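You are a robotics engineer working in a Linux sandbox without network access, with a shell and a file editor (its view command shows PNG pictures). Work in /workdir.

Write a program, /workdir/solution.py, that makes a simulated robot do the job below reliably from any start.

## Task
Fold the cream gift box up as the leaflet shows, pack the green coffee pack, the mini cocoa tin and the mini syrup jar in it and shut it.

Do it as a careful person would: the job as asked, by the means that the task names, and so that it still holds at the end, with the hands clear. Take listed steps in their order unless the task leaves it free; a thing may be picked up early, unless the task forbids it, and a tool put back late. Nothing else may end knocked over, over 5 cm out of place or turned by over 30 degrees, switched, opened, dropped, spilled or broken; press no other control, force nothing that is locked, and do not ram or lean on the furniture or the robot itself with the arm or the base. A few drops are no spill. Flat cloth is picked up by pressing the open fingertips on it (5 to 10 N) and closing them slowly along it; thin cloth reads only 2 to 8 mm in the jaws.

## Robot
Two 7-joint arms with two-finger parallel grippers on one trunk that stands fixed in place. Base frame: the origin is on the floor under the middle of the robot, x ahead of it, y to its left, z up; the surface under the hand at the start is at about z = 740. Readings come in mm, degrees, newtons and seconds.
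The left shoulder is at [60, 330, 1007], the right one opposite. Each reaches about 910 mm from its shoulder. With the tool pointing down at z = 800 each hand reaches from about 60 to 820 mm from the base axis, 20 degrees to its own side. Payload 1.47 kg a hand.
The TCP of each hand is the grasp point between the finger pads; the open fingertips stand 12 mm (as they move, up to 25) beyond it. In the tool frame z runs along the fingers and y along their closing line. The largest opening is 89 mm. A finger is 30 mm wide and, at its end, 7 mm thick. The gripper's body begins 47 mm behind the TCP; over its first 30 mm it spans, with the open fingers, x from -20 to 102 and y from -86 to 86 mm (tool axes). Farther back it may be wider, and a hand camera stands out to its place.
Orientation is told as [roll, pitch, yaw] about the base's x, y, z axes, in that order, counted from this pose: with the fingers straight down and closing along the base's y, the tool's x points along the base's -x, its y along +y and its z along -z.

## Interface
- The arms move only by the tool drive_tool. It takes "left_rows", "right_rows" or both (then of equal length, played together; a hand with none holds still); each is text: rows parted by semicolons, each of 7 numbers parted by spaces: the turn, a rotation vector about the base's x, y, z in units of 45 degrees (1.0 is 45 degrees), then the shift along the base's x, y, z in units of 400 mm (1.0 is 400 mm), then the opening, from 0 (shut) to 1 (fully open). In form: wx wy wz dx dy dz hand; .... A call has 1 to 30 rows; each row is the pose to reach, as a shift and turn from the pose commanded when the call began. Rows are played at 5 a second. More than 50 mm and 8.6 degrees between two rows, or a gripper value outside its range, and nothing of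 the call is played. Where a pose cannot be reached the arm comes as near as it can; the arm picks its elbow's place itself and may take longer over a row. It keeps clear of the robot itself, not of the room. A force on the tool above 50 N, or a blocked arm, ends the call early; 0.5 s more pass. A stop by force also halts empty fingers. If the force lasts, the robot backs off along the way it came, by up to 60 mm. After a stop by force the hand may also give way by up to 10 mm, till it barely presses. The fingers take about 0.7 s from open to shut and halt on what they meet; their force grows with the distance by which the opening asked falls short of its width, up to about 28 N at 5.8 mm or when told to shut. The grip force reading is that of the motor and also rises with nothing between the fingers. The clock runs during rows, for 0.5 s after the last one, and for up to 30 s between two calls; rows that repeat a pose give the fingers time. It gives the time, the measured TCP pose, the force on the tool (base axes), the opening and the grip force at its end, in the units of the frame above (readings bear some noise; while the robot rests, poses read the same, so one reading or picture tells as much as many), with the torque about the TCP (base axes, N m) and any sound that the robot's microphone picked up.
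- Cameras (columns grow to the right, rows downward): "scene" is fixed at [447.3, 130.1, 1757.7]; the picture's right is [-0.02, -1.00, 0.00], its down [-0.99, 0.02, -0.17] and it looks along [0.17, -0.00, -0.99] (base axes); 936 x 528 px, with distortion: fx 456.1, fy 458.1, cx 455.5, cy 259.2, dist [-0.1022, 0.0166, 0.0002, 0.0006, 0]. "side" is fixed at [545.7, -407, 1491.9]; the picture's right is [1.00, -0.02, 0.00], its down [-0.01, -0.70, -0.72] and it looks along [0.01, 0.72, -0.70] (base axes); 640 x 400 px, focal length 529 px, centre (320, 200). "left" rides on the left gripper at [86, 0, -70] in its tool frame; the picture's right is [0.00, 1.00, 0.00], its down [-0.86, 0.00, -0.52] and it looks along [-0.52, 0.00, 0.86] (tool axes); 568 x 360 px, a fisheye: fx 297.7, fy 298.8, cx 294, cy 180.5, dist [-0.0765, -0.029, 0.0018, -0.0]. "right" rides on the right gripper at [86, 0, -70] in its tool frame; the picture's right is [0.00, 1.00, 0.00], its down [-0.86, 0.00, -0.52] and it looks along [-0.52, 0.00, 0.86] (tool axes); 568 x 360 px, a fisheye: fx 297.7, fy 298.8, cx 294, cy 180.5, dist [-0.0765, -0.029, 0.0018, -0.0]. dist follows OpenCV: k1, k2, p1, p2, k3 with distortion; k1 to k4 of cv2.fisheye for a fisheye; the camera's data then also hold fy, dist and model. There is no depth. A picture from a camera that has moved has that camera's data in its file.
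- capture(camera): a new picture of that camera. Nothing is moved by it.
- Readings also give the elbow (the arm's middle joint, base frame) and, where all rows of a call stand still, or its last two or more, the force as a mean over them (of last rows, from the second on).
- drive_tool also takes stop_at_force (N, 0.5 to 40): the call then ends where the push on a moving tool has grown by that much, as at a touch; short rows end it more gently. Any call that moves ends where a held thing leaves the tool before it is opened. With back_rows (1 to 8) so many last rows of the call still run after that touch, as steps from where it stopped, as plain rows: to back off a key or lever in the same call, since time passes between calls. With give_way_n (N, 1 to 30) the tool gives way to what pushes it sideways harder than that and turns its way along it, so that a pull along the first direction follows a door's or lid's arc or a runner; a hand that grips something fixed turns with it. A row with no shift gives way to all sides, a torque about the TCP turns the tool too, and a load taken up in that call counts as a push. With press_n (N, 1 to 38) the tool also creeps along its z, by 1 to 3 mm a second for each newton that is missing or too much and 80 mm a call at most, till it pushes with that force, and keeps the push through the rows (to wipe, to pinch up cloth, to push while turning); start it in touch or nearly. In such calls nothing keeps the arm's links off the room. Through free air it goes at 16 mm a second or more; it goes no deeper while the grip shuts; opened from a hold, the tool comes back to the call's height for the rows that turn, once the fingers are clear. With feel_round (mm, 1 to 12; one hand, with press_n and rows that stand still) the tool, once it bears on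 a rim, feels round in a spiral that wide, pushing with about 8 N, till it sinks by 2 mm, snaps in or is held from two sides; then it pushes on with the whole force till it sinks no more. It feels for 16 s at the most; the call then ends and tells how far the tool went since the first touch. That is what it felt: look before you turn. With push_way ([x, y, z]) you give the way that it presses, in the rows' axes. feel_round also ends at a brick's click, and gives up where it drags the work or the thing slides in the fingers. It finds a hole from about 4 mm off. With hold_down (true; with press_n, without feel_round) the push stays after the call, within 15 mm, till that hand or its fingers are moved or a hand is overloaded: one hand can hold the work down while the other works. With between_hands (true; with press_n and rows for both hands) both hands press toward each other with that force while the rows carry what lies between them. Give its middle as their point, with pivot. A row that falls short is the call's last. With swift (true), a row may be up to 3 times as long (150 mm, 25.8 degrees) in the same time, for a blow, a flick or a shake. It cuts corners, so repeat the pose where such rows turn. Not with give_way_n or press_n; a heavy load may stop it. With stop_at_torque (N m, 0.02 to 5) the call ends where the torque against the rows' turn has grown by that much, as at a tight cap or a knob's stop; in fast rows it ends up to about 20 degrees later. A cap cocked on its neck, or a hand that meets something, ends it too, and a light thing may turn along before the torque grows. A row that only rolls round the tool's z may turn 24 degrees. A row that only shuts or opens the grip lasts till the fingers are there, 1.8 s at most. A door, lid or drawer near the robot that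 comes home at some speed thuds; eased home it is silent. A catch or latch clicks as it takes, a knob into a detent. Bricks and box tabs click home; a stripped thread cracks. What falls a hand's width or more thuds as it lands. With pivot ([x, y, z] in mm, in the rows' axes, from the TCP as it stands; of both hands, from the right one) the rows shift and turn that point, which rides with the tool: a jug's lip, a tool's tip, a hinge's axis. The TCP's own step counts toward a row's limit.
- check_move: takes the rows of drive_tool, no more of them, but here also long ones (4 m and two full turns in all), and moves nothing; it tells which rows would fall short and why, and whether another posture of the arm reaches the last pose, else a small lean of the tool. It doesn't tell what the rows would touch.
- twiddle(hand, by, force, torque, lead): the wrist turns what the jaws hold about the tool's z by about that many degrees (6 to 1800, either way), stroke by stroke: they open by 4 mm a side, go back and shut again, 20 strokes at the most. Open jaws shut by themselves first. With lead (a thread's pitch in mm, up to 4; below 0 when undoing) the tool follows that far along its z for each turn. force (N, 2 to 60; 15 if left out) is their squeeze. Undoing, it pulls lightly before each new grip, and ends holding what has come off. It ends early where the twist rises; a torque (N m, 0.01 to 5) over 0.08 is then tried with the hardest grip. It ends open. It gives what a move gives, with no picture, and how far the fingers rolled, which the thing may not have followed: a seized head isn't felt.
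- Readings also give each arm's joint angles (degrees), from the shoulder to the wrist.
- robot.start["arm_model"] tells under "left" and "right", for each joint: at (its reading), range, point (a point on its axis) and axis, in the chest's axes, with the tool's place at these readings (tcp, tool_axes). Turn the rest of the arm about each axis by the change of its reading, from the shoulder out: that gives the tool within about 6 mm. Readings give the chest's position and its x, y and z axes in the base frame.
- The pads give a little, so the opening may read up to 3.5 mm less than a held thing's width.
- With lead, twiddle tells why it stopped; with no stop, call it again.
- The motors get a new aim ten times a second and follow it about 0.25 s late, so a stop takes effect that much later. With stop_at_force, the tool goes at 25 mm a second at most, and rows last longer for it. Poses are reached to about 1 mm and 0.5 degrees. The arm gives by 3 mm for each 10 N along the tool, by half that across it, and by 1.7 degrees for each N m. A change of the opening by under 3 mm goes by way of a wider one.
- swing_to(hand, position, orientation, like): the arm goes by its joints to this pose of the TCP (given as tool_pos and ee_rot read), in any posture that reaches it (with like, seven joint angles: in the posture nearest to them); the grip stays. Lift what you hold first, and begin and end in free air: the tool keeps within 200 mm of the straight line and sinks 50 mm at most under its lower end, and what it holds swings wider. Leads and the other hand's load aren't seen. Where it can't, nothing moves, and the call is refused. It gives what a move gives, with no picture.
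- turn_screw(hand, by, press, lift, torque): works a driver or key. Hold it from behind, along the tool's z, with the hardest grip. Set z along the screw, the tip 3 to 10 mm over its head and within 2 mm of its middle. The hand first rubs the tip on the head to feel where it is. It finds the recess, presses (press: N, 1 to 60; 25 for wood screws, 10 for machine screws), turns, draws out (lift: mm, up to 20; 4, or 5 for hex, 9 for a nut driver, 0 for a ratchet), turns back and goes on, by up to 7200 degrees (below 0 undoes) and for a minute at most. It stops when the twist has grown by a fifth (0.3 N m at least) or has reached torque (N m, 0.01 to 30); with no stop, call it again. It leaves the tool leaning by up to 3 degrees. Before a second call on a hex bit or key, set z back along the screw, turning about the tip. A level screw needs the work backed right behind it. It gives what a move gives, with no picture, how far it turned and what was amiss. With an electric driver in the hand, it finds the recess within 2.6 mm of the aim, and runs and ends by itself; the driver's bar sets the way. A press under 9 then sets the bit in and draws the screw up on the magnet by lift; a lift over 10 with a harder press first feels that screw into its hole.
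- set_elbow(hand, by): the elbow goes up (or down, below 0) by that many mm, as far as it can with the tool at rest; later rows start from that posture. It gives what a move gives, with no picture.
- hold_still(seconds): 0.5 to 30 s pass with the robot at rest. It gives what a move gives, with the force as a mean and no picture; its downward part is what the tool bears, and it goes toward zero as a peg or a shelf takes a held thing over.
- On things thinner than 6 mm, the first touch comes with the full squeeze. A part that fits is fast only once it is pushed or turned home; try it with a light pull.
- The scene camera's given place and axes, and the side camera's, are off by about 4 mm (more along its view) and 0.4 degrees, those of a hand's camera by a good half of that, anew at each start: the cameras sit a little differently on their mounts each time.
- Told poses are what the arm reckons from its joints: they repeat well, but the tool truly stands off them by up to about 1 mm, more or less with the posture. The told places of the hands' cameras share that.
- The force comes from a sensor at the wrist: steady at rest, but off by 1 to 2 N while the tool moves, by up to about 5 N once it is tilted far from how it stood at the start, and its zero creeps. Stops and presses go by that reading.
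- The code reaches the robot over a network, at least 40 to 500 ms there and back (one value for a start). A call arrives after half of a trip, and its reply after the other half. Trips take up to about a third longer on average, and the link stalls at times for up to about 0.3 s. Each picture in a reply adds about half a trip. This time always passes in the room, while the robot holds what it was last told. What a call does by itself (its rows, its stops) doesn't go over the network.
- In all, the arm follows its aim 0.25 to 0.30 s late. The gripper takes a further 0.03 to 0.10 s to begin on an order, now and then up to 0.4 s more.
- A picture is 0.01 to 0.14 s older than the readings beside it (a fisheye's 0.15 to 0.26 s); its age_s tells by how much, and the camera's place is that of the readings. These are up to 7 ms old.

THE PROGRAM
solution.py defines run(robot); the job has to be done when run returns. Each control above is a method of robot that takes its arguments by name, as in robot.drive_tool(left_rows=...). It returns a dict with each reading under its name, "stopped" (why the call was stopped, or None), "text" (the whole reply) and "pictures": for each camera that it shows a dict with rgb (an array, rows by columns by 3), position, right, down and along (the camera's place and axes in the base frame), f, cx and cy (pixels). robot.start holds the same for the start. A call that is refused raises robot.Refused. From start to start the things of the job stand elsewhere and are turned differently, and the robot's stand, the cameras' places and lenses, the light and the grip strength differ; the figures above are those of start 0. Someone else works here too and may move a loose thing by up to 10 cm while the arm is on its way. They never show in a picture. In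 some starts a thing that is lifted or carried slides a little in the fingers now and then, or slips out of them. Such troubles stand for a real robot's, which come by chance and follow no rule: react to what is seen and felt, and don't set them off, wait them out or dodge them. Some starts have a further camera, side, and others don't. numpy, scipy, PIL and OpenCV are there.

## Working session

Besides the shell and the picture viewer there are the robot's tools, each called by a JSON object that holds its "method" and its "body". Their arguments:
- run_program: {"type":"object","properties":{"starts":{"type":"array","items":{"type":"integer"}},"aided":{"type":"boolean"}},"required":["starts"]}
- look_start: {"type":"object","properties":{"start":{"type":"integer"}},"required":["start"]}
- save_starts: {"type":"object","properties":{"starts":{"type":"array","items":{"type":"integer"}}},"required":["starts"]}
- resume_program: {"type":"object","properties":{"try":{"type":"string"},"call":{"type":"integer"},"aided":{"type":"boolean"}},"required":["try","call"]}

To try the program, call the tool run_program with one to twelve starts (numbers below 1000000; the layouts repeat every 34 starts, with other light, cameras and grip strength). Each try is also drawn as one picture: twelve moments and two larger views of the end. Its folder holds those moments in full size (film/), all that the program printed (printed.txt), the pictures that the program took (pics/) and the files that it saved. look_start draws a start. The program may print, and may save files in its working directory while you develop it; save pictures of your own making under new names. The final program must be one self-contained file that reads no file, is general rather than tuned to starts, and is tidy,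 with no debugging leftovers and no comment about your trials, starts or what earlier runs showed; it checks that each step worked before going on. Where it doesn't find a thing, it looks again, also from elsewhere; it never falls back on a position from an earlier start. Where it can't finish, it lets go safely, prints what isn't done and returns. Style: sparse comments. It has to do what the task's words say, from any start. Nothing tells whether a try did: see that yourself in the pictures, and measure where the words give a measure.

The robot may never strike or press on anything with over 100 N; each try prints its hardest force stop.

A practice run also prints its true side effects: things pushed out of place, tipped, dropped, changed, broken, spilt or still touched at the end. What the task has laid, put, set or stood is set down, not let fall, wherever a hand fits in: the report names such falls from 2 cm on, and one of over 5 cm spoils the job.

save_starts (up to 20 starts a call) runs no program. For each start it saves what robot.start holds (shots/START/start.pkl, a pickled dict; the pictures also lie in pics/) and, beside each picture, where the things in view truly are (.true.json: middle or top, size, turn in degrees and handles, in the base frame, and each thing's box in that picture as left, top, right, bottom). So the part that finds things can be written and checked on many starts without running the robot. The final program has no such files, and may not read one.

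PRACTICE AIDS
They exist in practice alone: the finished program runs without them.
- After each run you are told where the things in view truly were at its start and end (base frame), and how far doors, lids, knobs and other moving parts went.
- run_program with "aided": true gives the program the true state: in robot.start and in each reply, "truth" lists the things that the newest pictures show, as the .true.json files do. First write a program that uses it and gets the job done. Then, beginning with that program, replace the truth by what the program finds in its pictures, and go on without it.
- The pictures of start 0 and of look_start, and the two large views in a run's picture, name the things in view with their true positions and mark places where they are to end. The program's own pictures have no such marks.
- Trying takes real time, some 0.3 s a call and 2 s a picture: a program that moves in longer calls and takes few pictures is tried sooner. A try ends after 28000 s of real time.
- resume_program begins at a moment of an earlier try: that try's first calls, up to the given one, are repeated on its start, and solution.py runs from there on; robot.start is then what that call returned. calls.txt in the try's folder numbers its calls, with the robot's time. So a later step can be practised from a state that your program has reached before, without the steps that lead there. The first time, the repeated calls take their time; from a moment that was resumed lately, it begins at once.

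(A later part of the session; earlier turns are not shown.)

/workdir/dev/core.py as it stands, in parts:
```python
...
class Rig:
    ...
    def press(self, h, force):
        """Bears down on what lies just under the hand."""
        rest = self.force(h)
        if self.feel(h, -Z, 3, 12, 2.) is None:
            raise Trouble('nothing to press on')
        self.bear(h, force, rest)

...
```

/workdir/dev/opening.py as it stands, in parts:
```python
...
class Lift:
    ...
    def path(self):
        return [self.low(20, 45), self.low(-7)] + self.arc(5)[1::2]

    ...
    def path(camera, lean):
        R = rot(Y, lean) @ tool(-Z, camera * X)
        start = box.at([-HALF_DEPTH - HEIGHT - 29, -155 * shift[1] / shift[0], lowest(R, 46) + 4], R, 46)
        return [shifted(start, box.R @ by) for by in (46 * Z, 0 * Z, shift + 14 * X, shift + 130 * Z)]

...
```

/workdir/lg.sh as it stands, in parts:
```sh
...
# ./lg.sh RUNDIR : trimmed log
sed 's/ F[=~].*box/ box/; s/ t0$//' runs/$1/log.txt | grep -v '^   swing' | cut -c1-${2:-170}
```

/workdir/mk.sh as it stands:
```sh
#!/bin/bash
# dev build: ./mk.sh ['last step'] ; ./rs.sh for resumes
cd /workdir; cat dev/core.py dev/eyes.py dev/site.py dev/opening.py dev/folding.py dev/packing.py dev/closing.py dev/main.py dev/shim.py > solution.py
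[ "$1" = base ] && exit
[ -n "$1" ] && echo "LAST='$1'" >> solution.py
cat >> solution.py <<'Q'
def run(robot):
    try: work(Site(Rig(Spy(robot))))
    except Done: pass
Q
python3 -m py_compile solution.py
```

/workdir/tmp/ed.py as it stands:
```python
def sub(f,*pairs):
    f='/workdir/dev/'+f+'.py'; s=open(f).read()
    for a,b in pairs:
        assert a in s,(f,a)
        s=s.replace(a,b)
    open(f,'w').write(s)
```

{"method": "run_program", "body": {"starts": [201,202,205,314,1,209,207,210], "aided": true}}

```text
start 201: the program ran to its end; ended at 156 s after 87 calls; force stops 1, the hardest at 50 N; side effects: none; picture: runs/083_start201/film.png
truly, at the start (base frame, mm): cream gift box middle [402.0, 175.0, 741.0], turned -91.0 degrees; green coffee pack middle [547.0, 383.0, 756.0], turned -176.0 degrees; cream gift box inside top [406.0, 175.0, 743.0], turned -91.0 degrees; mini cocoa tin middle [481.0, 501.0, 758.0], turned 40.0 degrees; mini syrup jar middle [470.0, 404.0, 760.0], turned 119.0 degrees; cream gift box right back ear middle [476.0, 62.0, 741.0], turned to 0.0 degrees (shut 90.0, open 0.0); cream gift box right lid wing middle [554.0, 73.0, 741.0], turned to 0.0 degrees (shut 90.0, open 0.0); cream gift box right outer wall middle [400.0, 56.0, 741.0], turned to -0.0 degrees (shut 90.0, open 0.0); cream gift box right wall top middle [400.0, 28.0, 741.0], turned to -0.0 degrees (shut 90.0, open 0.0); cream gift box right inner wall middle [400.0, 0.0, 741.0], turned to 0.0 degrees (shut 90.0, open 0.0); cream gift box back wall middle [479.0, 175.0, 741.0], turned to -0.0 degrees (shut 90.0, open 0.0); cream gift box lid middle [554.0, 174.0, 741.0], turned to -0.0 degrees (shut 90.0, open 0.0); cream gift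 box left inner wall middle [404.0, 351.0, 741.0], turned to 0.0 degrees (shut 90.0, open 0.0); cream gift box left wall top middle [404.0, 323.0, 741.0], turned to -0.0 degrees (shut 90.0, open 0.0); cream gift box right front ear middle [325.0, 64.0, 741.0], turned to -0.0 degrees (shut 90.0, open 0.0); cream gift box left front ear middle [328.0, 288.0, 741.0], turned to -0.0 degrees (shut 90.0, open 0.0)
truly, at the end (base frame, mm): cream gift box middle [412.0, 169.0, 742.0], turned -89.0 degrees; green coffee pack middle [547.0, 383.0, 756.0], turned -176.0 degrees; cream gift box inside top [416.0, 169.0, 743.0], turned -89.0 degrees; mini cocoa tin middle [481.0, 501.0, 758.0], turned 40.0 degrees; mini syrup jar middle [470.0, 404.0, 760.0], turned 119.0 degrees; cream gift box front wall middle [347.0, 168.0, 763.0], turned to 57.4 degrees (shut 90.0, open 0.0); cream gift box left front ear middle [347.0, 280.0, 762.0], turned to 0.0 degrees (shut 90.0, open 0.0); cream gift box left outer wall middle [411.0, 288.0, 742.0], turned to 0.1 degrees (shut 90.0, open 0.0); cream gift box left wall top middle [411.0, 317.0, 742.0], turned to -0.0 degrees (shut 90.0, open 0.0); cream gift box right front ear middle [349.0, 56.0, 762.0], turned to 0.0 degrees (shut 90.0, open 0.0); cream gift box left inner wall middle [411.0, 345.0, 742.0], turned to -0.0 degrees (shut 90.0, open 0.0); cream gift box back wall middle [490.0, 169.0, 741.0], turned to 0.0 degrees (shut 90.0, open 0.0); cream gift box right outer wall middle [414.0, 50.0, 742.0], turned to 0.1 degrees (shut 90.0, open 0.0); cream gift box left back ear middle [487.0, 282.0, 742.0], turned to 0.0 degrees (shut 90.0, open 0.0); cream gift box right wall top middle [414.0, 21.0, 742.0], turned to -0.0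 degrees (shut 90.0, open 0.0); cream gift box right back ear middle [489.0, 57.0, 742.0], turned to 0.0 degrees (shut 90.0, open 0.0)
truly, parts that move: cream gift box right back ear turns from 90 (shut) to 0 (open) degrees: 0 at the start, 0 to 0 on the way, 0 at the end; cream gift box right lid wing turns from 90 (shut) to 0 (open) degrees: 0 at the start, 0 to 0 on the way, -0 at the end; cream gift box right outer wall turns from 90 (shut) to 0 (open) degrees: -0 at the start, -0 to 0.1 on the way, 0.1 at the end; cream gift box right wall top turns from 90 (shut) to 0 (open) degrees: -0 at the start, -0 to -0 on the way, -0 at the end; cream gift box right inner wall turns from 90 (shut) to 0 (open) degrees: 0 at the start, 0 to 0 on the way, -0 at the end; cream gift box back wall turns from 90 (shut) to 0 (open) degrees: -0 at the start, -0 to 1.8 on the way, 0 at the end; cream gift box lid turns from 90 (shut) to 0 (open) degrees: -0 at the start, -0.2 to 0.3 on the way, -0 at the end; cream gift box left inner wall turns from 90 (shut) to 0 (open) degrees: 0 at the start, 0 to 0 on the way, -0 at the end

start 202: the program ran to its end; ended at 193 s after 114 calls; force stops 1, the hardest at 50 N; side effects: none; picture: runs/083_start202/film.png
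truly, at the start (base frame, mm): cream gift box middle [581.0, 76.0, 741.0], turned -67.0 degrees; green coffee pack middle [465.0, 355.0, 756.0], turned 172.0 degrees; cream gift box inside top [584.0, 78.0, 743.0], turned -67.0 degrees; mini cocoa tin middle [740.0, 475.0, 758.0], turned 20.0 degrees; mini syrup jar middle [667.0, 381.0, 760.0], turned -17.0 degrees; cream gift box front wall middle [510.0, 47.0, 741.0], turned to 0.0 degrees (shut 90.0, open 0.0); cream gift box right front ear middle [554.0, -56.0, 741.0], turned to -0.0 degrees (shut 90.0, open 0.0); cream gift box right outer wall middle [627.0, -34.0, 741.0], turned to -0.0 degrees (shut 90.0, open 0.0); cream gift box left front ear middle [468.0, 151.0, 741.0], turned to -0.0 degrees (shut 90.0, open 0.0); cream gift box right wall top middle [638.0, -60.0, 741.0], turned to -0.0 degrees (shut 90.0, open 0.0); cream gift box right inner wall middle [649.0, -86.0, 741.0], turned to 0.0 degrees (shut 90.0, open 0.0); cream gift box left outer wall middle [535.0, 186.0, 741.0], turned to -0.0 degrees (shut 90.0, open 0.0); cream gift box back wall middle [652.0, 106.0, 741.0], turned to -0.0 degrees (shut 90.0, open 0.0); cream gift box right back ear middle [694.0, 2.0, 741.0], turned to 0.0 degrees (shut 90.0, open 0.0); cream gift box left wall top middle [524.0, 213.0, 741.0], turned to -0.0 degrees (shut 90.0, open 0.0); cream gift box left inner wall middle [513.0, 238.0, 741.0], turned to 0.0 degrees (shut 90.0, open 0.0)
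truly, at the end (base frame, mm): cream gift box middle [590.0, 81.0, 742.0], turned -63.0 degrees; green coffee pack middle [465.0, 355.0, 756.0], turned 172.0 degrees; cream gift box inside top [593.0, 83.0, 743.0], turned -63.0 degrees; mini cocoa tin middle [740.0, 475.0, 758.0], turned 20.0 degrees; mini syrup jar middle [667.0, 381.0, 760.0], turned -17.0 degrees; cream gift box left front ear middle [482.0, 152.0, 762.0], turned to 0.0 degrees (shut 90.0, open 0.0); cream gift box left inner wall middle [511.0, 238.0, 742.0], turned to -0.0 degrees (shut 90.0, open 0.0); cream gift box left wall top middle [523.0, 213.0, 742.0], turned to -0.0 degrees (shut 90.0, open 0.0); cream gift box left outer wall middle [536.0, 187.0, 742.0], turned to 0.5 degrees (shut 90.0, open 0.0); cream gift box left back ear middle [607.0, 215.0, 742.0], turned to 0.3 degrees (shut 90.0, open 0.0); cream gift box front wall middle [532.0, 52.0, 763.0], turned to 58.9 degrees (shut 90.0, open 0.0)
truly, parts that move: cream gift box front wall turns from 90 (shut) to 0 (open) degrees: 0 at the start, 0 to 58.9 on the way, 58.9 at the end; cream gift box right front ear turns from 90 (shut) to 0 (open) degrees: -0 at the start, -0 to -0 on the way, 0 at the end; cream gift box right outer wall turns from 90 (shut) to 0 (open) degrees: -0 at the start, -0 to 0.3 on the way, 0.3 at the end; cream gift box left front ear turns from 90 (shut) to 0 (open) degrees: -0 at the start, -0 to -0 on the way, 0 at the end; cream gift box right wall top turns from 90 (shut) to 0 (open) degrees: -0 at the start, -0 to -0 on the way, 0 at the end; cream gift box right inner wall turns from 90 (shut) to 0 (open) degrees: 0 at the start, 0 to 0 on the way, 0 at the end; cream gift box left outer wall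 turns from 90 (shut) to 0 (open) degrees: -0 at the start, -0 to 0.5 on the way, 0.5 at the end; cream gift box back wall turns from 90 (shut) to 0 (open) degrees: -0 at the start, -0 to -0 on the way, 0 at the end

start 205: the program ran to its end; ended at 90 s after 52 calls; force stops 0; side effects: none; picture: runs/083_start205/film.png
truly, at the start (base frame, mm): cream gift box middle [570.0, 143.0, 741.0], turned -116.0 degrees; green coffee pack middle [759.0, 431.0, 756.0], turned 97.0 degrees; cream gift box inside top [574.0, 141.0, 743.0], turned -116.0 degrees; mini cocoa tin middle [601.0, 444.0, 758.0], turned -62.0 degrees; mini syrup jar middle [676.0, 416.0, 760.0], turned 114.0 degrees; cream gift box right front ear middle [454.0, 74.0, 741.0], turned to -0.0 degrees (shut 90.0, open 0.0); cream gift box right inner wall middle [494.0, -16.0, 741.0], turned to 0.0 degrees (shut 90.0, open 0.0); cream gift box right wall top middle [506.0, 10.0, 741.0], turned to -0.0 degrees (shut 90.0, open 0.0); cream gift box right outer wall middle [519.0, 36.0, 741.0], turned to -0.0 degrees (shut 90.0, open 0.0); cream gift box front wall middle [501.0, 176.0, 741.0], turned to 0.0 degrees (shut 90.0, open 0.0); cream gift box left front ear middle [550.0, 277.0, 741.0], turned to -0.0 degrees (shut 90.0, open 0.0); cream gift box right back ear middle [590.0, 9.0, 741.0], turned to 0.0 degrees (shut 90.0, open 0.0); cream gift box back wall middle [640.0, 110.0, 741.0], turned to -0.0 degrees (shut 90.0, open 0.0); cream gift box left inner wall middle [646.0, 302.0, 741.0], turned to 0.0 degrees (shut 90.0, open 0.0); cream gift box left wall top middle [634.0, 276.0, 741.0], turned to -0.0 degrees (shut 90.0, open 0.0); cream gift box left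 outer wall middle [622.0, 250.0, 741.0], turned to -0.0 degrees (shut 90.0, open 0.0)
truly, at the end (base frame, mm): cream gift box middle [575.0, 141.0, 742.0], turned -119.0 degrees; green coffee pack middle [759.0, 431.0, 756.0], turned 97.0 degrees; cream gift box inside top [578.0, 139.0, 743.0], turned -119.0 degrees; mini cocoa tin middle [601.0, 444.0, 758.0], turned -62.0 degrees; mini syrup jar middle [676.0, 416.0, 760.0], turned 114.0 degrees; cream gift box front wall middle [517.0, 173.0, 762.0], turned to 53.8 degrees (shut 90.0, open 0.0); cream gift box left front ear middle [571.0, 271.0, 761.0], turned to 0.0 degrees (shut 90.0, open 0.0); cream gift box right front ear middle [463.0, 74.0, 761.0], turned to 0.0 degrees (shut 90.0, open 0.0); cream gift box left outer wall middle [632.0, 245.0, 742.0], turned to 0.3 degrees (shut 90.0, open 0.0); cream gift box left wall top middle [646.0, 271.0, 742.0], turned to -0.0 degrees (shut 90.0, open 0.0); cream gift box right outer wall middle [517.0, 37.0, 742.0], turned to 0.2 degrees (shut 90.0, open 0.0); cream gift box left inner wall middle [660.0, 295.0, 742.0], turned to -0.0 degrees (shut 90.0, open 0.0); cream gift box right wall top middle [504.0, 11.0, 742.0], turned to -0.0 degrees (shut 90.0, open 0.0)
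truly, parts that move: cream gift box right front ear turns from 90 (shut) to 0 (open) degrees: -0 at the start, -0 to -0 on the way, 0 at the end; cream gift box right inner wall turns from 90 (shut) to 0 (open) degrees: 0 at the start, 0 to 0 on the way, -0 at the end; cream gift box right wall top turns from 90 (shut) to 0 (open) degrees: -0 at the start, -0 to -0 on the way, -0 at the end; cream gift box right outer wall turns from 90 (shut) to 0 (open) degrees: -0 at the start, -0 to 0.2 on the way, 0.2 at the end; cream gift box front wall turns from 90 (shut) to 0 (open) degrees: 0 at the start, 0 to 53.9 on the way, 53.8 at the end; cream gift box left front ear turns from 90 (shut) to 0 (open) degrees: -0 at the start, -0 to -0 on the way, 0 at the end; cream gift box right back ear turns from 90 (shut) to 0 (open) degrees: 0 at the start, 0 to 0 on the way, 0 at the end; cream gift box back wall turns from 90 (shut) to 0 (open) degrees: -0 at the start, -0 to 0.2 on the way, 0 at the end

start 314: the program ran to its end; ended at 226 s after 108 calls; force stops 1, the hardest at 50 N; side effects: none; picture: runs/083_start314/film.png
truly, at the start (base frame, mm): cream gift box middle [552.0, 104.0, 741.0], turned -81.0 degrees; green coffee pack middle [606.0, 448.0, 756.0], turned 88.0 degrees; cream gift box inside top [556.0, 105.0, 743.0], turned -81.0 degrees; mini cocoa tin middle [523.0, 353.0, 758.0], turned -46.0 degrees; mini syrup jar middle [669.0, 302.0, 760.0], turned 159.0 degrees; cream gift box right front ear middle [494.0, -18.0, 741.0], turned to -0.0 degrees (shut 90.0, open 0.0); cream gift box front wall middle [476.0, 93.0, 741.0], turned to 0.0 degrees (shut 90.0, open 0.0); cream gift box right outer wall middle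 [570.0, -14.0, 741.0], turned to -0.0 degrees (shut 90.0, open 0.0); cream gift box right wall top middle [574.0, -42.0, 741.0], turned to -0.0 degrees (shut 90.0, open 0.0); cream gift box right inner wall middle [578.0, -70.0, 741.0], turned to 0.0 degrees (shut 90.0, open 0.0); cream gift box left front ear middle [461.0, 204.0, 741.0], turned to -0.0 degrees (shut 90.0, open 0.0); cream gift box left inner wall middle [526.0, 278.0, 741.0], turned to 0.0 degrees (shut 90.0, open 0.0); cream gift box right back ear middle [643.0, 4.0, 741.0], turned to 0.0 degrees (shut 90.0, open 0.0); cream gift box left wall top middle [530.0, 250.0, 741.0], turned to -0.0 degrees (shut 90.0, open 0.0); cream gift box back wall middle [628.0, 115.0, 741.0], turned to -0.0 degrees (shut 90.0, open 0.0); cream gift box left outer wall middle [534.0, 222.0, 741.0], turned to -0.0 degrees (shut 90.0, open 0.0)
truly, at the end (base frame, mm): cream gift box middle [564.0, 107.0, 742.0], turned -76.0 degrees; green coffee pack middle [606.0, 448.0, 756.0], turned 88.0 degrees; cream gift box inside top [568.0, 108.0, 743.0], turned -76.0 degrees; mini cocoa tin middle [523.0, 353.0, 758.0], turned -46.0 degrees; mini syrup jar middle [669.0, 302.0, 760.0], turned 159.0 degrees; cream gift box left front ear middle [475.0, 200.0, 762.0], turned to 0.0 degrees (shut 90.0, open 0.0); cream gift box left inner wall middle [523.0, 278.0, 742.0], turned to -0.0 degrees (shut 90.0, open 0.0); cream gift box left wall top middle [529.0, 250.0, 742.0], turned to -0.0 degrees (shut 90.0, open 0.0); cream gift box left outer wall middle [536.0, 222.0, 742.0], turned to 0.5 degrees (shut 90.0, open 0.0); cream gift box front wall middle [501.0, 91.0, 763.0], turned to 57.7 degrees (shut 90.0, open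 0.0); cream gift box left back ear middle [611.0, 234.0, 742.0], turned to 0.4 degrees (shut 90.0, open 0.0)
truly, parts that move: cream gift box right front ear turns from 90 (shut) to 0 (open) degrees: -0 at the start, -0 to -0 on the way, 0 at the end; cream gift box front wall turns from 90 (shut) to 0 (open) degrees: 0 at the start, 0 to 57.7 on the way, 57.7 at the end; cream gift box right outer wall turns from 90 (shut) to 0 (open) degrees: -0 at the start, -0 to 0.3 on the way, 0.2 at the end; cream gift box right wall top turns from 90 (shut) to 0 (open) degrees: -0 at the start, -0 to -0 on the way, 0 at the end; cream gift box right inner wall turns from 90 (shut) to 0 (open) degrees: 0 at the start, 0 to 0 on the way, 0 at the end; cream gift box left front ear turns from 90 (shut) to 0 (open) degrees: -0 at the start, -0 to -0 on the way, 0 at the end; cream gift box left inner wall turns from 90 (shut) to 0 (open) degrees: 0 at the start, 0 to 0 on the way, -0 at the end; cream gift box right back ear turns from 90 (shut) to 0 (open) degrees: 0 at the start, 0 to 0.4 on the way, 0.4 at the end

start 1: the program ran to its end; ended at 169 s after 103 calls; force stops 1, the hardest at 50 N; side effects: none; picture: runs/083_start1/film.png
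truly, at the start (base frame, mm): cream gift box middle [570.0, 143.0, 741.0], turned -116.0 degrees; green coffee pack middle [759.0, 431.0, 756.0], turned 97.0 degrees; cream gift box inside top [574.0, 141.0, 743.0], turned -116.0 degrees; mini cocoa tin middle [601.0, 444.0, 758.0], turned -62.0 degrees; mini syrup jar middle [676.0, 416.0, 760.0], turned 114.0 degrees; cream gift box right front ear middle [454.0, 74.0, 741.0], turned to -0.0 degrees (shut 90.0, open 0.0); cream gift box right wall top middle [506.0, 10.0, 741.0], turned to -0.0 degrees (shut 90.0, open 0.0); cream gift box right outer wall middle [519.0, 36.0, 741.0], turned to -0.0 degrees (shut 90.0, open 0.0); cream gift box right inner wall middle [494.0, -16.0, 741.0], turned to 0.0 degrees (shut 90.0, open 0.0); cream gift box right back ear middle [590.0, 9.0, 741.0], turned to 0.0 degrees (shut 90.0, open 0.0); cream gift box front wall middle [501.0, 176.0, 741.0], turned to 0.0 degrees (shut 90.0, open 0.0); cream gift box back wall middle [640.0, 110.0, 741.0], turned to -0.0 degrees (shut 90.0, open 0.0); cream gift box right lid wing middle [665.0, -14.0, 741.0], turned to 0.0 degrees (shut 90.0, open 0.0); cream gift box lid middle [708.0, 77.0, 741.0], turned to -0.0 degrees (shut 90.0, open 0.0); cream gift box left front ear middle [550.0, 277.0, 741.0], turned to -0.0 degrees (shut 90.0, open 0.0); cream gift box left outer wall middle [622.0, 250.0, 741.0], turned to -0.0 degrees (shut 90.0, open 0.0)
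truly, at the end (base frame, mm): cream gift box middle [583.0, 138.0, 742.0], turned -121.0 degrees; green coffee pack middle [759.0, 431.0, 756.0], turned 97.0 degrees; cream gift box inside top [586.0, 135.0, 743.0], turned -121.0 degrees; mini cocoa tin middle [601.0, 444.0, 758.0], turned -62.0 degrees; mini syrup jar middle [676.0, 416.0, 760.0], turned 114.0 degrees; cream gift box front wall middle [527.0, 172.0, 762.0], turned to 55.7 degrees (shut 90.0, open 0.0); cream gift box left front ear middle [585.0, 267.0, 761.0], turned to 0.0 degrees (shut 90.0, open 0.0); cream gift box right front ear middle [469.0, 75.0, 761.0], turned to 0.0 degrees (shut 90.0, open 0.0); cream gift box left outer wall middle [645.0, 239.0, 742.0], turned to 0.3 degrees (shut 90.0, open 0.0); cream gift box right outer wall middle [521.0, 36.0, 742.0], turned to 0.8 degrees (shut 90.0, open 0.0); cream gift box left wall top middle [660.0, 264.0, 742.0], turned to -0.0 degrees (shut 90.0, open 0.0); cream gift box right wall top middle [506.0, 11.0, 742.0], turned to -0.1 degrees (shut 90.0, open 0.0); cream gift box left inner wall middle [674.0, 288.0, 742.0], turned to -0.0 degrees (shut 90.0, open 0.0)
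truly, parts that move: cream gift box right front ear turns from 90 (shut) to 0 (open) degrees: -0 at the start, -0 to -0 on the way, 0 at the end; cream gift box right wall top turns from 90 (shut) to 0 (open) degrees: -0 at the start, -0.1 to -0 on the way, -0.1 at the end; cream gift box right outer wall turns from 90 (shut) to 0 (open) degrees: -0 at the start, -0 to 1 on the way, 0.8 at the end; cream gift box right inner wall turns from 90 (shut) to 0 (open) degrees: 0 at the start, 0 to 0 on the way, -0 at the end; cream gift box right back ear turns from 90 (shut) to 0 (open) degrees: 0 at the start, 0 to 0.2 on the way, 0.2 at the end; cream gift box front wall turns from 90 (shut) to 0 (open) degrees: 0 at the start, 0 to 55.8 on the way, 55.7 at the end; cream gift box back wall turns from 90 (shut) to 0 (open) degrees: -0 at the start, -0 to 0.2 on the way, 0 at the end; cream gift box right lid wing turns from 90 (shut) to 0 (open) degrees: 0 at the start, 0 to 0 on the way, 0 at the end

start 209: the program ran to its end; ended at 78 s after 49 calls; force stops 0; side effects: none; picture: runs/083_start209/film.png
truly, at the start (base frame, mm): cream gift box middle [494.0, -12.0, 741.0], turned -148.0 degrees; green coffee pack middle [422.0, 346.0, 756.0], turned -147.0 degrees; cream gift box inside top [496.0, -16.0, 743.0], turned -148.0 degrees; mini cocoa tin middle [347.0, 435.0, 758.0], turned 59.0 degrees; mini syrup jar middle [350.0, 246.0, 760.0], turned -25.0 degrees; cream gift box front wall middle [453.0, 52.0, 741.0], turned to 0.0 degrees (shut 90.0, open 0.0); cream gift box right front ear middle [359.0, -8.0, 741.0], turned to -0.0 degrees (shut 90.0, open 0.0); cream gift box left front ear middle [549.0, 111.0, 741.0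], turned to -0.0 degrees (shut 90.0, open 0.0); cream gift box right outer wall middle [394.0, -76.0, 741.0], turned to -0.0 degrees (shut 90.0, open 0.0); cream gift box back wall middle [535.0, -78.0, 741.0], turned to -0.0 degrees (shut 90.0, open 0.0); cream gift box left outer wall middle [595.0, 51.0, 741.0], turned to -0.0 degrees (shut 90.0, open 0.0); cream gift box right wall top middle [369.0, -91.0, 741.0], turned to -0.0 degrees (shut 90.0, open 0.0); cream gift box left wall top middle [619.0, 66.0, 741.0], turned to -0.0 degrees (shut 90.0, open 0.0); cream gift box right back ear middle [440.0, -136.0, 741.0], turned to 0.0 degrees (shut 90.0, open 0.0); cream gift box left back ear middle [629.0, -17.0, 741.0], turned to 0.0 degrees (shut 90.0, open 0.0); cream gift box right inner wall middle [345.0, -106.0, 741.0], turned to -0.0 degrees (shut 90.0, open 0.0)
truly, at the end (base frame, mm): cream gift box middle [497.0, -16.0, 742.0], turned -150.0 degrees; green coffee pack middle [422.0, 346.0, 756.0], turned -147.0 degrees; cream gift box inside top [499.0, -19.0, 743.0], turned -150.0 degrees; mini cocoa tin middle [347.0, 435.0, 758.0], turned 59.0 degrees; mini syrup jar middle [350.0, 246.0, 760.0], turned -25.0 degrees; cream gift box right lid wing middle [486.0, -199.0, 742.0], turned to 0.0 degrees (shut 90.0, open 0.0); cream gift box right back ear middle [437.0, -137.0, 742.0], turned to 0.0 degrees (shut 90.0, open 0.0); cream gift box front wall middle [464.0, 41.0, 762.0], turned to 55.8 degrees (shut 90.0, open 0.0); cream gift box right inner wall middle [344.0, -103.0, 742.0], turned to -0.0 degrees (shut 90.0, open 0.0); cream gift box left front ear middle [562.0, 97.0, 761.0], turned to 0.0 degrees (shut 90.0, open 0.0); cream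 gift box right wall top middle [368.0, -89.0, 742.0], turned to -0.0 degrees (shut 90.0, open 0.0); cream gift box right front ear middle [367.0, -15.0, 761.0], turned to 0.0 degrees (shut 90.0, open 0.0); cream gift box right outer wall middle [394.0, -75.0, 742.0], turned to 0.0 degrees (shut 90.0, open 0.0); cream gift box tuck flap middle [608.0, -210.0, 742.0], turned to -0.0 degrees (shut 90.0, open 0.0); cream gift box lid middle [573.0, -148.0, 742.0], turned to -0.1 degrees (shut 90.0, open 0.0)
truly, parts that move: cream gift box front wall turns from 90 (shut) to 0 (open) degrees: 0 at the start, 0 to 55.9 on the way, 55.8 at the end; cream gift box right front ear turns from 90 (shut) to 0 (open) degrees: -0 at the start, -0 to -0 on the way, 0 at the end; cream gift box left front ear turns from 90 (shut) to 0 (open) degrees: -0 at the start, -0 to -0 on the way, 0 at the end; cream gift box right outer wall turns from 90 (shut) to 0 (open) degrees: -0 at the start, -0 to -0 on the way, 0 at the end; cream gift box back wall turns from 90 (shut) to 0 (open) degrees: -0 at the start, -0 to 0.3 on the way, 0.1 at the end; cream gift box left outer wall turns from 90 (shut) to 0 (open) degrees: -0 at the start, -0 to 0.4 on the way, 0.4 at the end; cream gift box right wall top turns from 90 (shut) to 0 (open) degrees: -0 at the start, -0 to -0 on the way, -0 at the end; cream gift box left wall top turns from 90 (shut) to 0 (open) degrees: -0 at the start, -0 to -0 on the way, -0 at the end

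start 207: the program ran to its end; ended at 105 s after 55 calls; force stops 0; side effects: none; picture: runs/083_start207/film.png
truly, at the start (base frame, mm): cream gift box middle [607.0, 103.0, 741.0], turned -160.0 degrees; green coffee pack middle [677.0, 304.0, 756.0], turned 112.0 degrees; cream gift box inside top [608.0, 99.0, 743.0], turned -160.0 degrees; mini cocoa tin middle [769.0, 353.0, 758.0], turned 75.0 degrees; mini syrup jar middle [502.0, 467.0, 760.0], turned -133.0 degrees; cream gift box right back ear middle [527.0, -6.0, 741.0], turned to 0.0 degrees (shut 90.0, open 0.0); cream gift box right lid wing middle [564.0, -75.0, 741.0], turned to 0.0 degrees (shut 90.0, open 0.0); cream gift box right wall top middle [468.0, 54.0, 741.0], turned to -0.0 degrees (shut 90.0, open 0.0); cream gift box right outer wall middle [495.0, 63.0, 741.0], turned to -0.0 degrees (shut 90.0, open 0.0); cream gift box right inner wall middle [441.0, 44.0, 741.0], turned to -0.0 degrees (shut 90.0, open 0.0); cream gift box back wall middle [633.0, 31.0, 741.0], turned to -0.0 degrees (shut 90.0, open 0.0); cream gift box lid middle [658.0, -40.0, 741.0], turned to -0.0 degrees (shut 90.0, open 0.0); cream gift box tuck flap middle [682.0, -108.0, 741.0], turned to 0.0 degrees (shut 90.0, open 0.0); cream gift box right front ear middle [476.0, 137.0, 741.0], turned to -0.0 degrees (shut 90.0, open 0.0); cream gift box front wall middle [581.0, 176.0, 741.0], turned to 0.0 degrees (shut 90.0, open 0.0); cream gift box left lid wing middle [753.0, -8.0, 741.0], turned to 0.0 degrees (shut 90.0, open 0.0)
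truly, at the end (base frame, mm): cream gift box middle [608.0, 101.0, 742.0], turned -162.0 degrees; green coffee pack middle [677.0, 304.0, 756.0], turned 112.0 degrees; cream gift box inside top [609.0, 97.0, 743.0], turned -162.0 degrees; mini cocoa tin middle [769.0, 353.0, 758.0], turned 75.0 degrees; mini syrup jar middle [502.0, 467.0, 760.0], turned -133.0 degrees; cream gift box right front ear middle [481.0, 127.0, 762.0], turned to 0.0 degrees (shut 90.0, open 0.0); cream gift box front wall middle [588.0, 163.0, 763.0], turned to 56.8 degrees (shut 90.0, open 0.0); cream gift box right inner wall middle [441.0, 46.0, 742.0], turned to -0.0 degrees (shut 90.0, open 0.0); cream gift box right wall top middle [468.0, 55.0, 742.0], turned to -0.0 degrees (shut 90.0, open 0.0); cream gift box right outer wall middle [495.0, 64.0, 742.0], turned to 0.2 degrees (shut 90.0, open 0.0)
truly, parts that move: cream gift box right back ear turns from 90 (shut) to 0 (open) degrees: 0 at the start, 0 to 0 on the way, 0 at the end; cream gift box right lid wing turns from 90 (shut) to 0 (open) degrees: 0 at the start, 0 to 0 on the way, 0 at the end; cream gift box right wall top turns from 90 (shut) to 0 (open) degrees: -0 at the start, -0 to -0 on the way, -0 at the end; cream gift box right outer wall turns from 90 (shut) to 0 (open) degrees: -0 at the start, -0 to 0.2 on the way, 0.2 at the end; cream gift box right inner wall turns from 90 (shut) to 0 (open) degrees: -0 at the start, -0 to -0 on the way, -0 at the end; cream gift box back wall turns from 90 (shut) to 0 (open) degrees: -0 at the start, -0 to 0.2 on the way, 0.1 at the end; cream gift box lid turns from 90 (shut) to 0 (open) degrees: -0 at the start, -0 to -0 on the way, -0 at the end; cream gift box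 tuck flap turns from 90 (shut) to 0 (open) degrees: 0 at the start, 0 to 0 on the way, 0 at the end

start 210: the program ran to its end; ended at 94 s after 52 calls; force stops 0; side effects: none; picture: runs/083_start210/film.png
truly, at the start (base frame, mm): cream gift box middle [467.0, 122.0, 741.0], turned 93.0 degrees; green coffee pack middle [413.0, 376.0, 756.0], turned -87.0 degrees; cream gift box inside top [463.0, 121.0, 743.0], turned 93.0 degrees; mini cocoa tin middle [433.0, 497.0, 758.0], turned 89.0 degrees; mini syrup jar middle [545.0, 472.0, 760.0], turned 110.0 degrees; cream gift box left outer wall middle [474.0, 3.0, 741.0], turned to -0.0 degrees (shut 90.0, open 0.0); cream gift box left back ear middle [398.0, 5.0, 741.0], turned to 0.0 degrees (shut 90.0, open 0.0); cream gift box left wall top middle [475.0, -26.0, 741.0], turned to -0.0 degrees (shut 90.0, open 0.0); cream gift box back wall middle [390.0, 117.0, 741.0], turned to -0.0 degrees (shut 90.0, open 0.0); cream gift box left front ear middle [549.0, 14.0, 741.0], turned to -0.0 degrees (shut 90.0, open 0.0); cream gift box front wall middle [544.0, 126.0, 741.0], turned to 0.0 degrees (shut 90.0, open 0.0); cream gift box left inner wall middle [477.0, -54.0, 741.0], turned to 0.0 degrees (shut 90.0, open 0.0); cream gift box right lid wing middle [308.0, 213.0, 741.0], turned to 0.0 degrees (shut 90.0, open 0.0); cream gift box left lid wing middle [320.0, 13.0, 741.0], turned to 0.0 degrees (shut 90.0, open 0.0); cream gift box right back ear middle [385.0, 229.0, 741.0], turned to 0.0 degrees (shut 90.0, open 0.0); cream gift box lid middle [315.0, 113.0, 741.0], turned to -0.0 degrees (shut 90.0, open 0.0)
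truly, at the end (base frame, mm): cream gift box middle [465.0, 122.0, 742.0], turned 95.0 degrees; green coffee pack middle [413.0, 376.0, 756.0], turned -87.0 degrees; cream gift box inside top [461.0, 122.0, 743.0], turned 95.0 degrees; mini cocoa tin middle [433.0, 497.0, 758.0], turned 89.0 degrees; mini syrup jar middle [545.0, 472.0, 760.0], turned 110.0 degrees; cream gift box right back ear middle [380.0, 228.0, 742.0], turned to 0.0 degrees (shut 90.0, open 0.0); cream gift box right lid wing middle [304.0, 209.0, 742.0], turned to -0.0 degrees (shut 90.0, open 0.0); cream gift box right inner wall middle [450.0, 297.0, 742.0], turned to -0.0 degrees (shut 90.0, open 0.0); cream gift box right wall top middle [453.0, 269.0, 742.0], turned to -0.0 degrees (shut 90.0, open 0.0); cream gift box right outer wall middle [455.0, 241.0, 742.0], turned to 0.0 degrees (shut 90.0, open 0.0); cream gift box right front ear middle [521.0, 239.0, 761.0], turned to 0.0 degrees (shut 90.0, open 0.0); cream gift box lid middle [313.0, 110.0, 742.0], turned to -0.1 degrees (shut 90.0, open 0.0); cream gift box back wall middle [388.0, 116.0, 742.0], turned to 0.1 degrees (shut 90.0, open 0.0); cream gift box tuck flap middle [241.0, 104.0, 742.0], turned to -0.0 degrees (shut 90.0, open 0.0); cream gift box front wall middle [531.0, 127.0, 762.0], turned to 54.8 degrees (shut 90.0, open 0.0); cream gift box left lid wing middle [320.0, 10.0, 742.0], turned to 0.0 degrees (shut 90.0, open 0.0)
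truly, parts that move: cream gift box left outer wall turns from 90 (shut) to 0 (open) degrees: -0 at the start, -0 to -0 on the way, 0 at the end; cream gift box left back ear turns from 90 (shut) to 0 (open) degrees: 0 at the start, 0 to 0 on the way, 0 at the end; cream gift box left wall top turns from 90 (shut) to 0 (open) degrees: -0 at the start, -0 to -0 on the way, -0 at the end; cream gift box back wall turns from 90 (shut) to 0 (open) degrees: -0 at the start, -0 to 0.1 on the way, 0.1 at the end; cream gift box left front ear turns from 90 (shut) to 0 (open) degrees: -0 at the start, -0 to -0 on the way, 0 at the end; cream gift box front wall turns from 90 (shut) to 0 (open) degrees: 0 at the start, 0 to 54.9 on the way, 54.8 at the end; cream gift box left inner wall turns from 90 (shut) to 0 (open) degrees: 0 at the start, 0 to 0 on the way, -0 at the end; cream gift box right lid wing turns from 90 (shut) to 0 (open) degrees: 0 at the start, 0 to 0 on the way, -0 at the end
```

```bash
cd /workdir; grep -H -B1 "passed its limit at 50 N (the reading {}" runs/083*/log.txt | sed -E 's/ F[=~].*box/ box/' | cut -c1-130; python3 - <<'P'
import sys; sys.path.insert(0,'tmp')
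from ed import sub
sub('opening',("rig.press(other, 24)","rig.press(other, 39)"))
P
./mk.sh 'raise the front wall'
```

```text
runs/083_start201/log.txt-edge at 6.5 R c37 t63 F[-8.6 -1.2  1.9] gap25.6/0.1  box[402, 175, 741] -1 t0
runs/083_start201/log.txt:   ! call 39 stopped in row 12 (left hand): the force on the tool passed its limit at 50 N (the reading 
--
runs/083_start202/log.txt-edge at 6.5 R c40 t65 F[-9.8 -4.6  5.1] gap25.5/0.1  box[581, 76, 741] 23 t0
runs/083_start202/log.txt:   ! call 42 stopped in row 11 (left hand): the force on the tool passed its limit at 50 N (the reading 
--
runs/083_start314/log.txt-edge at 6.5 R c38 t75 F[-9.1 -2.1  3.7] gap25.1/0.1  box[553, 104, 741] 9 t0
runs/083_start314/log.txt:   ! call 40 stopped in row 11 (left hand): the force on the tool passed its limit at 50 N (the reading 
```

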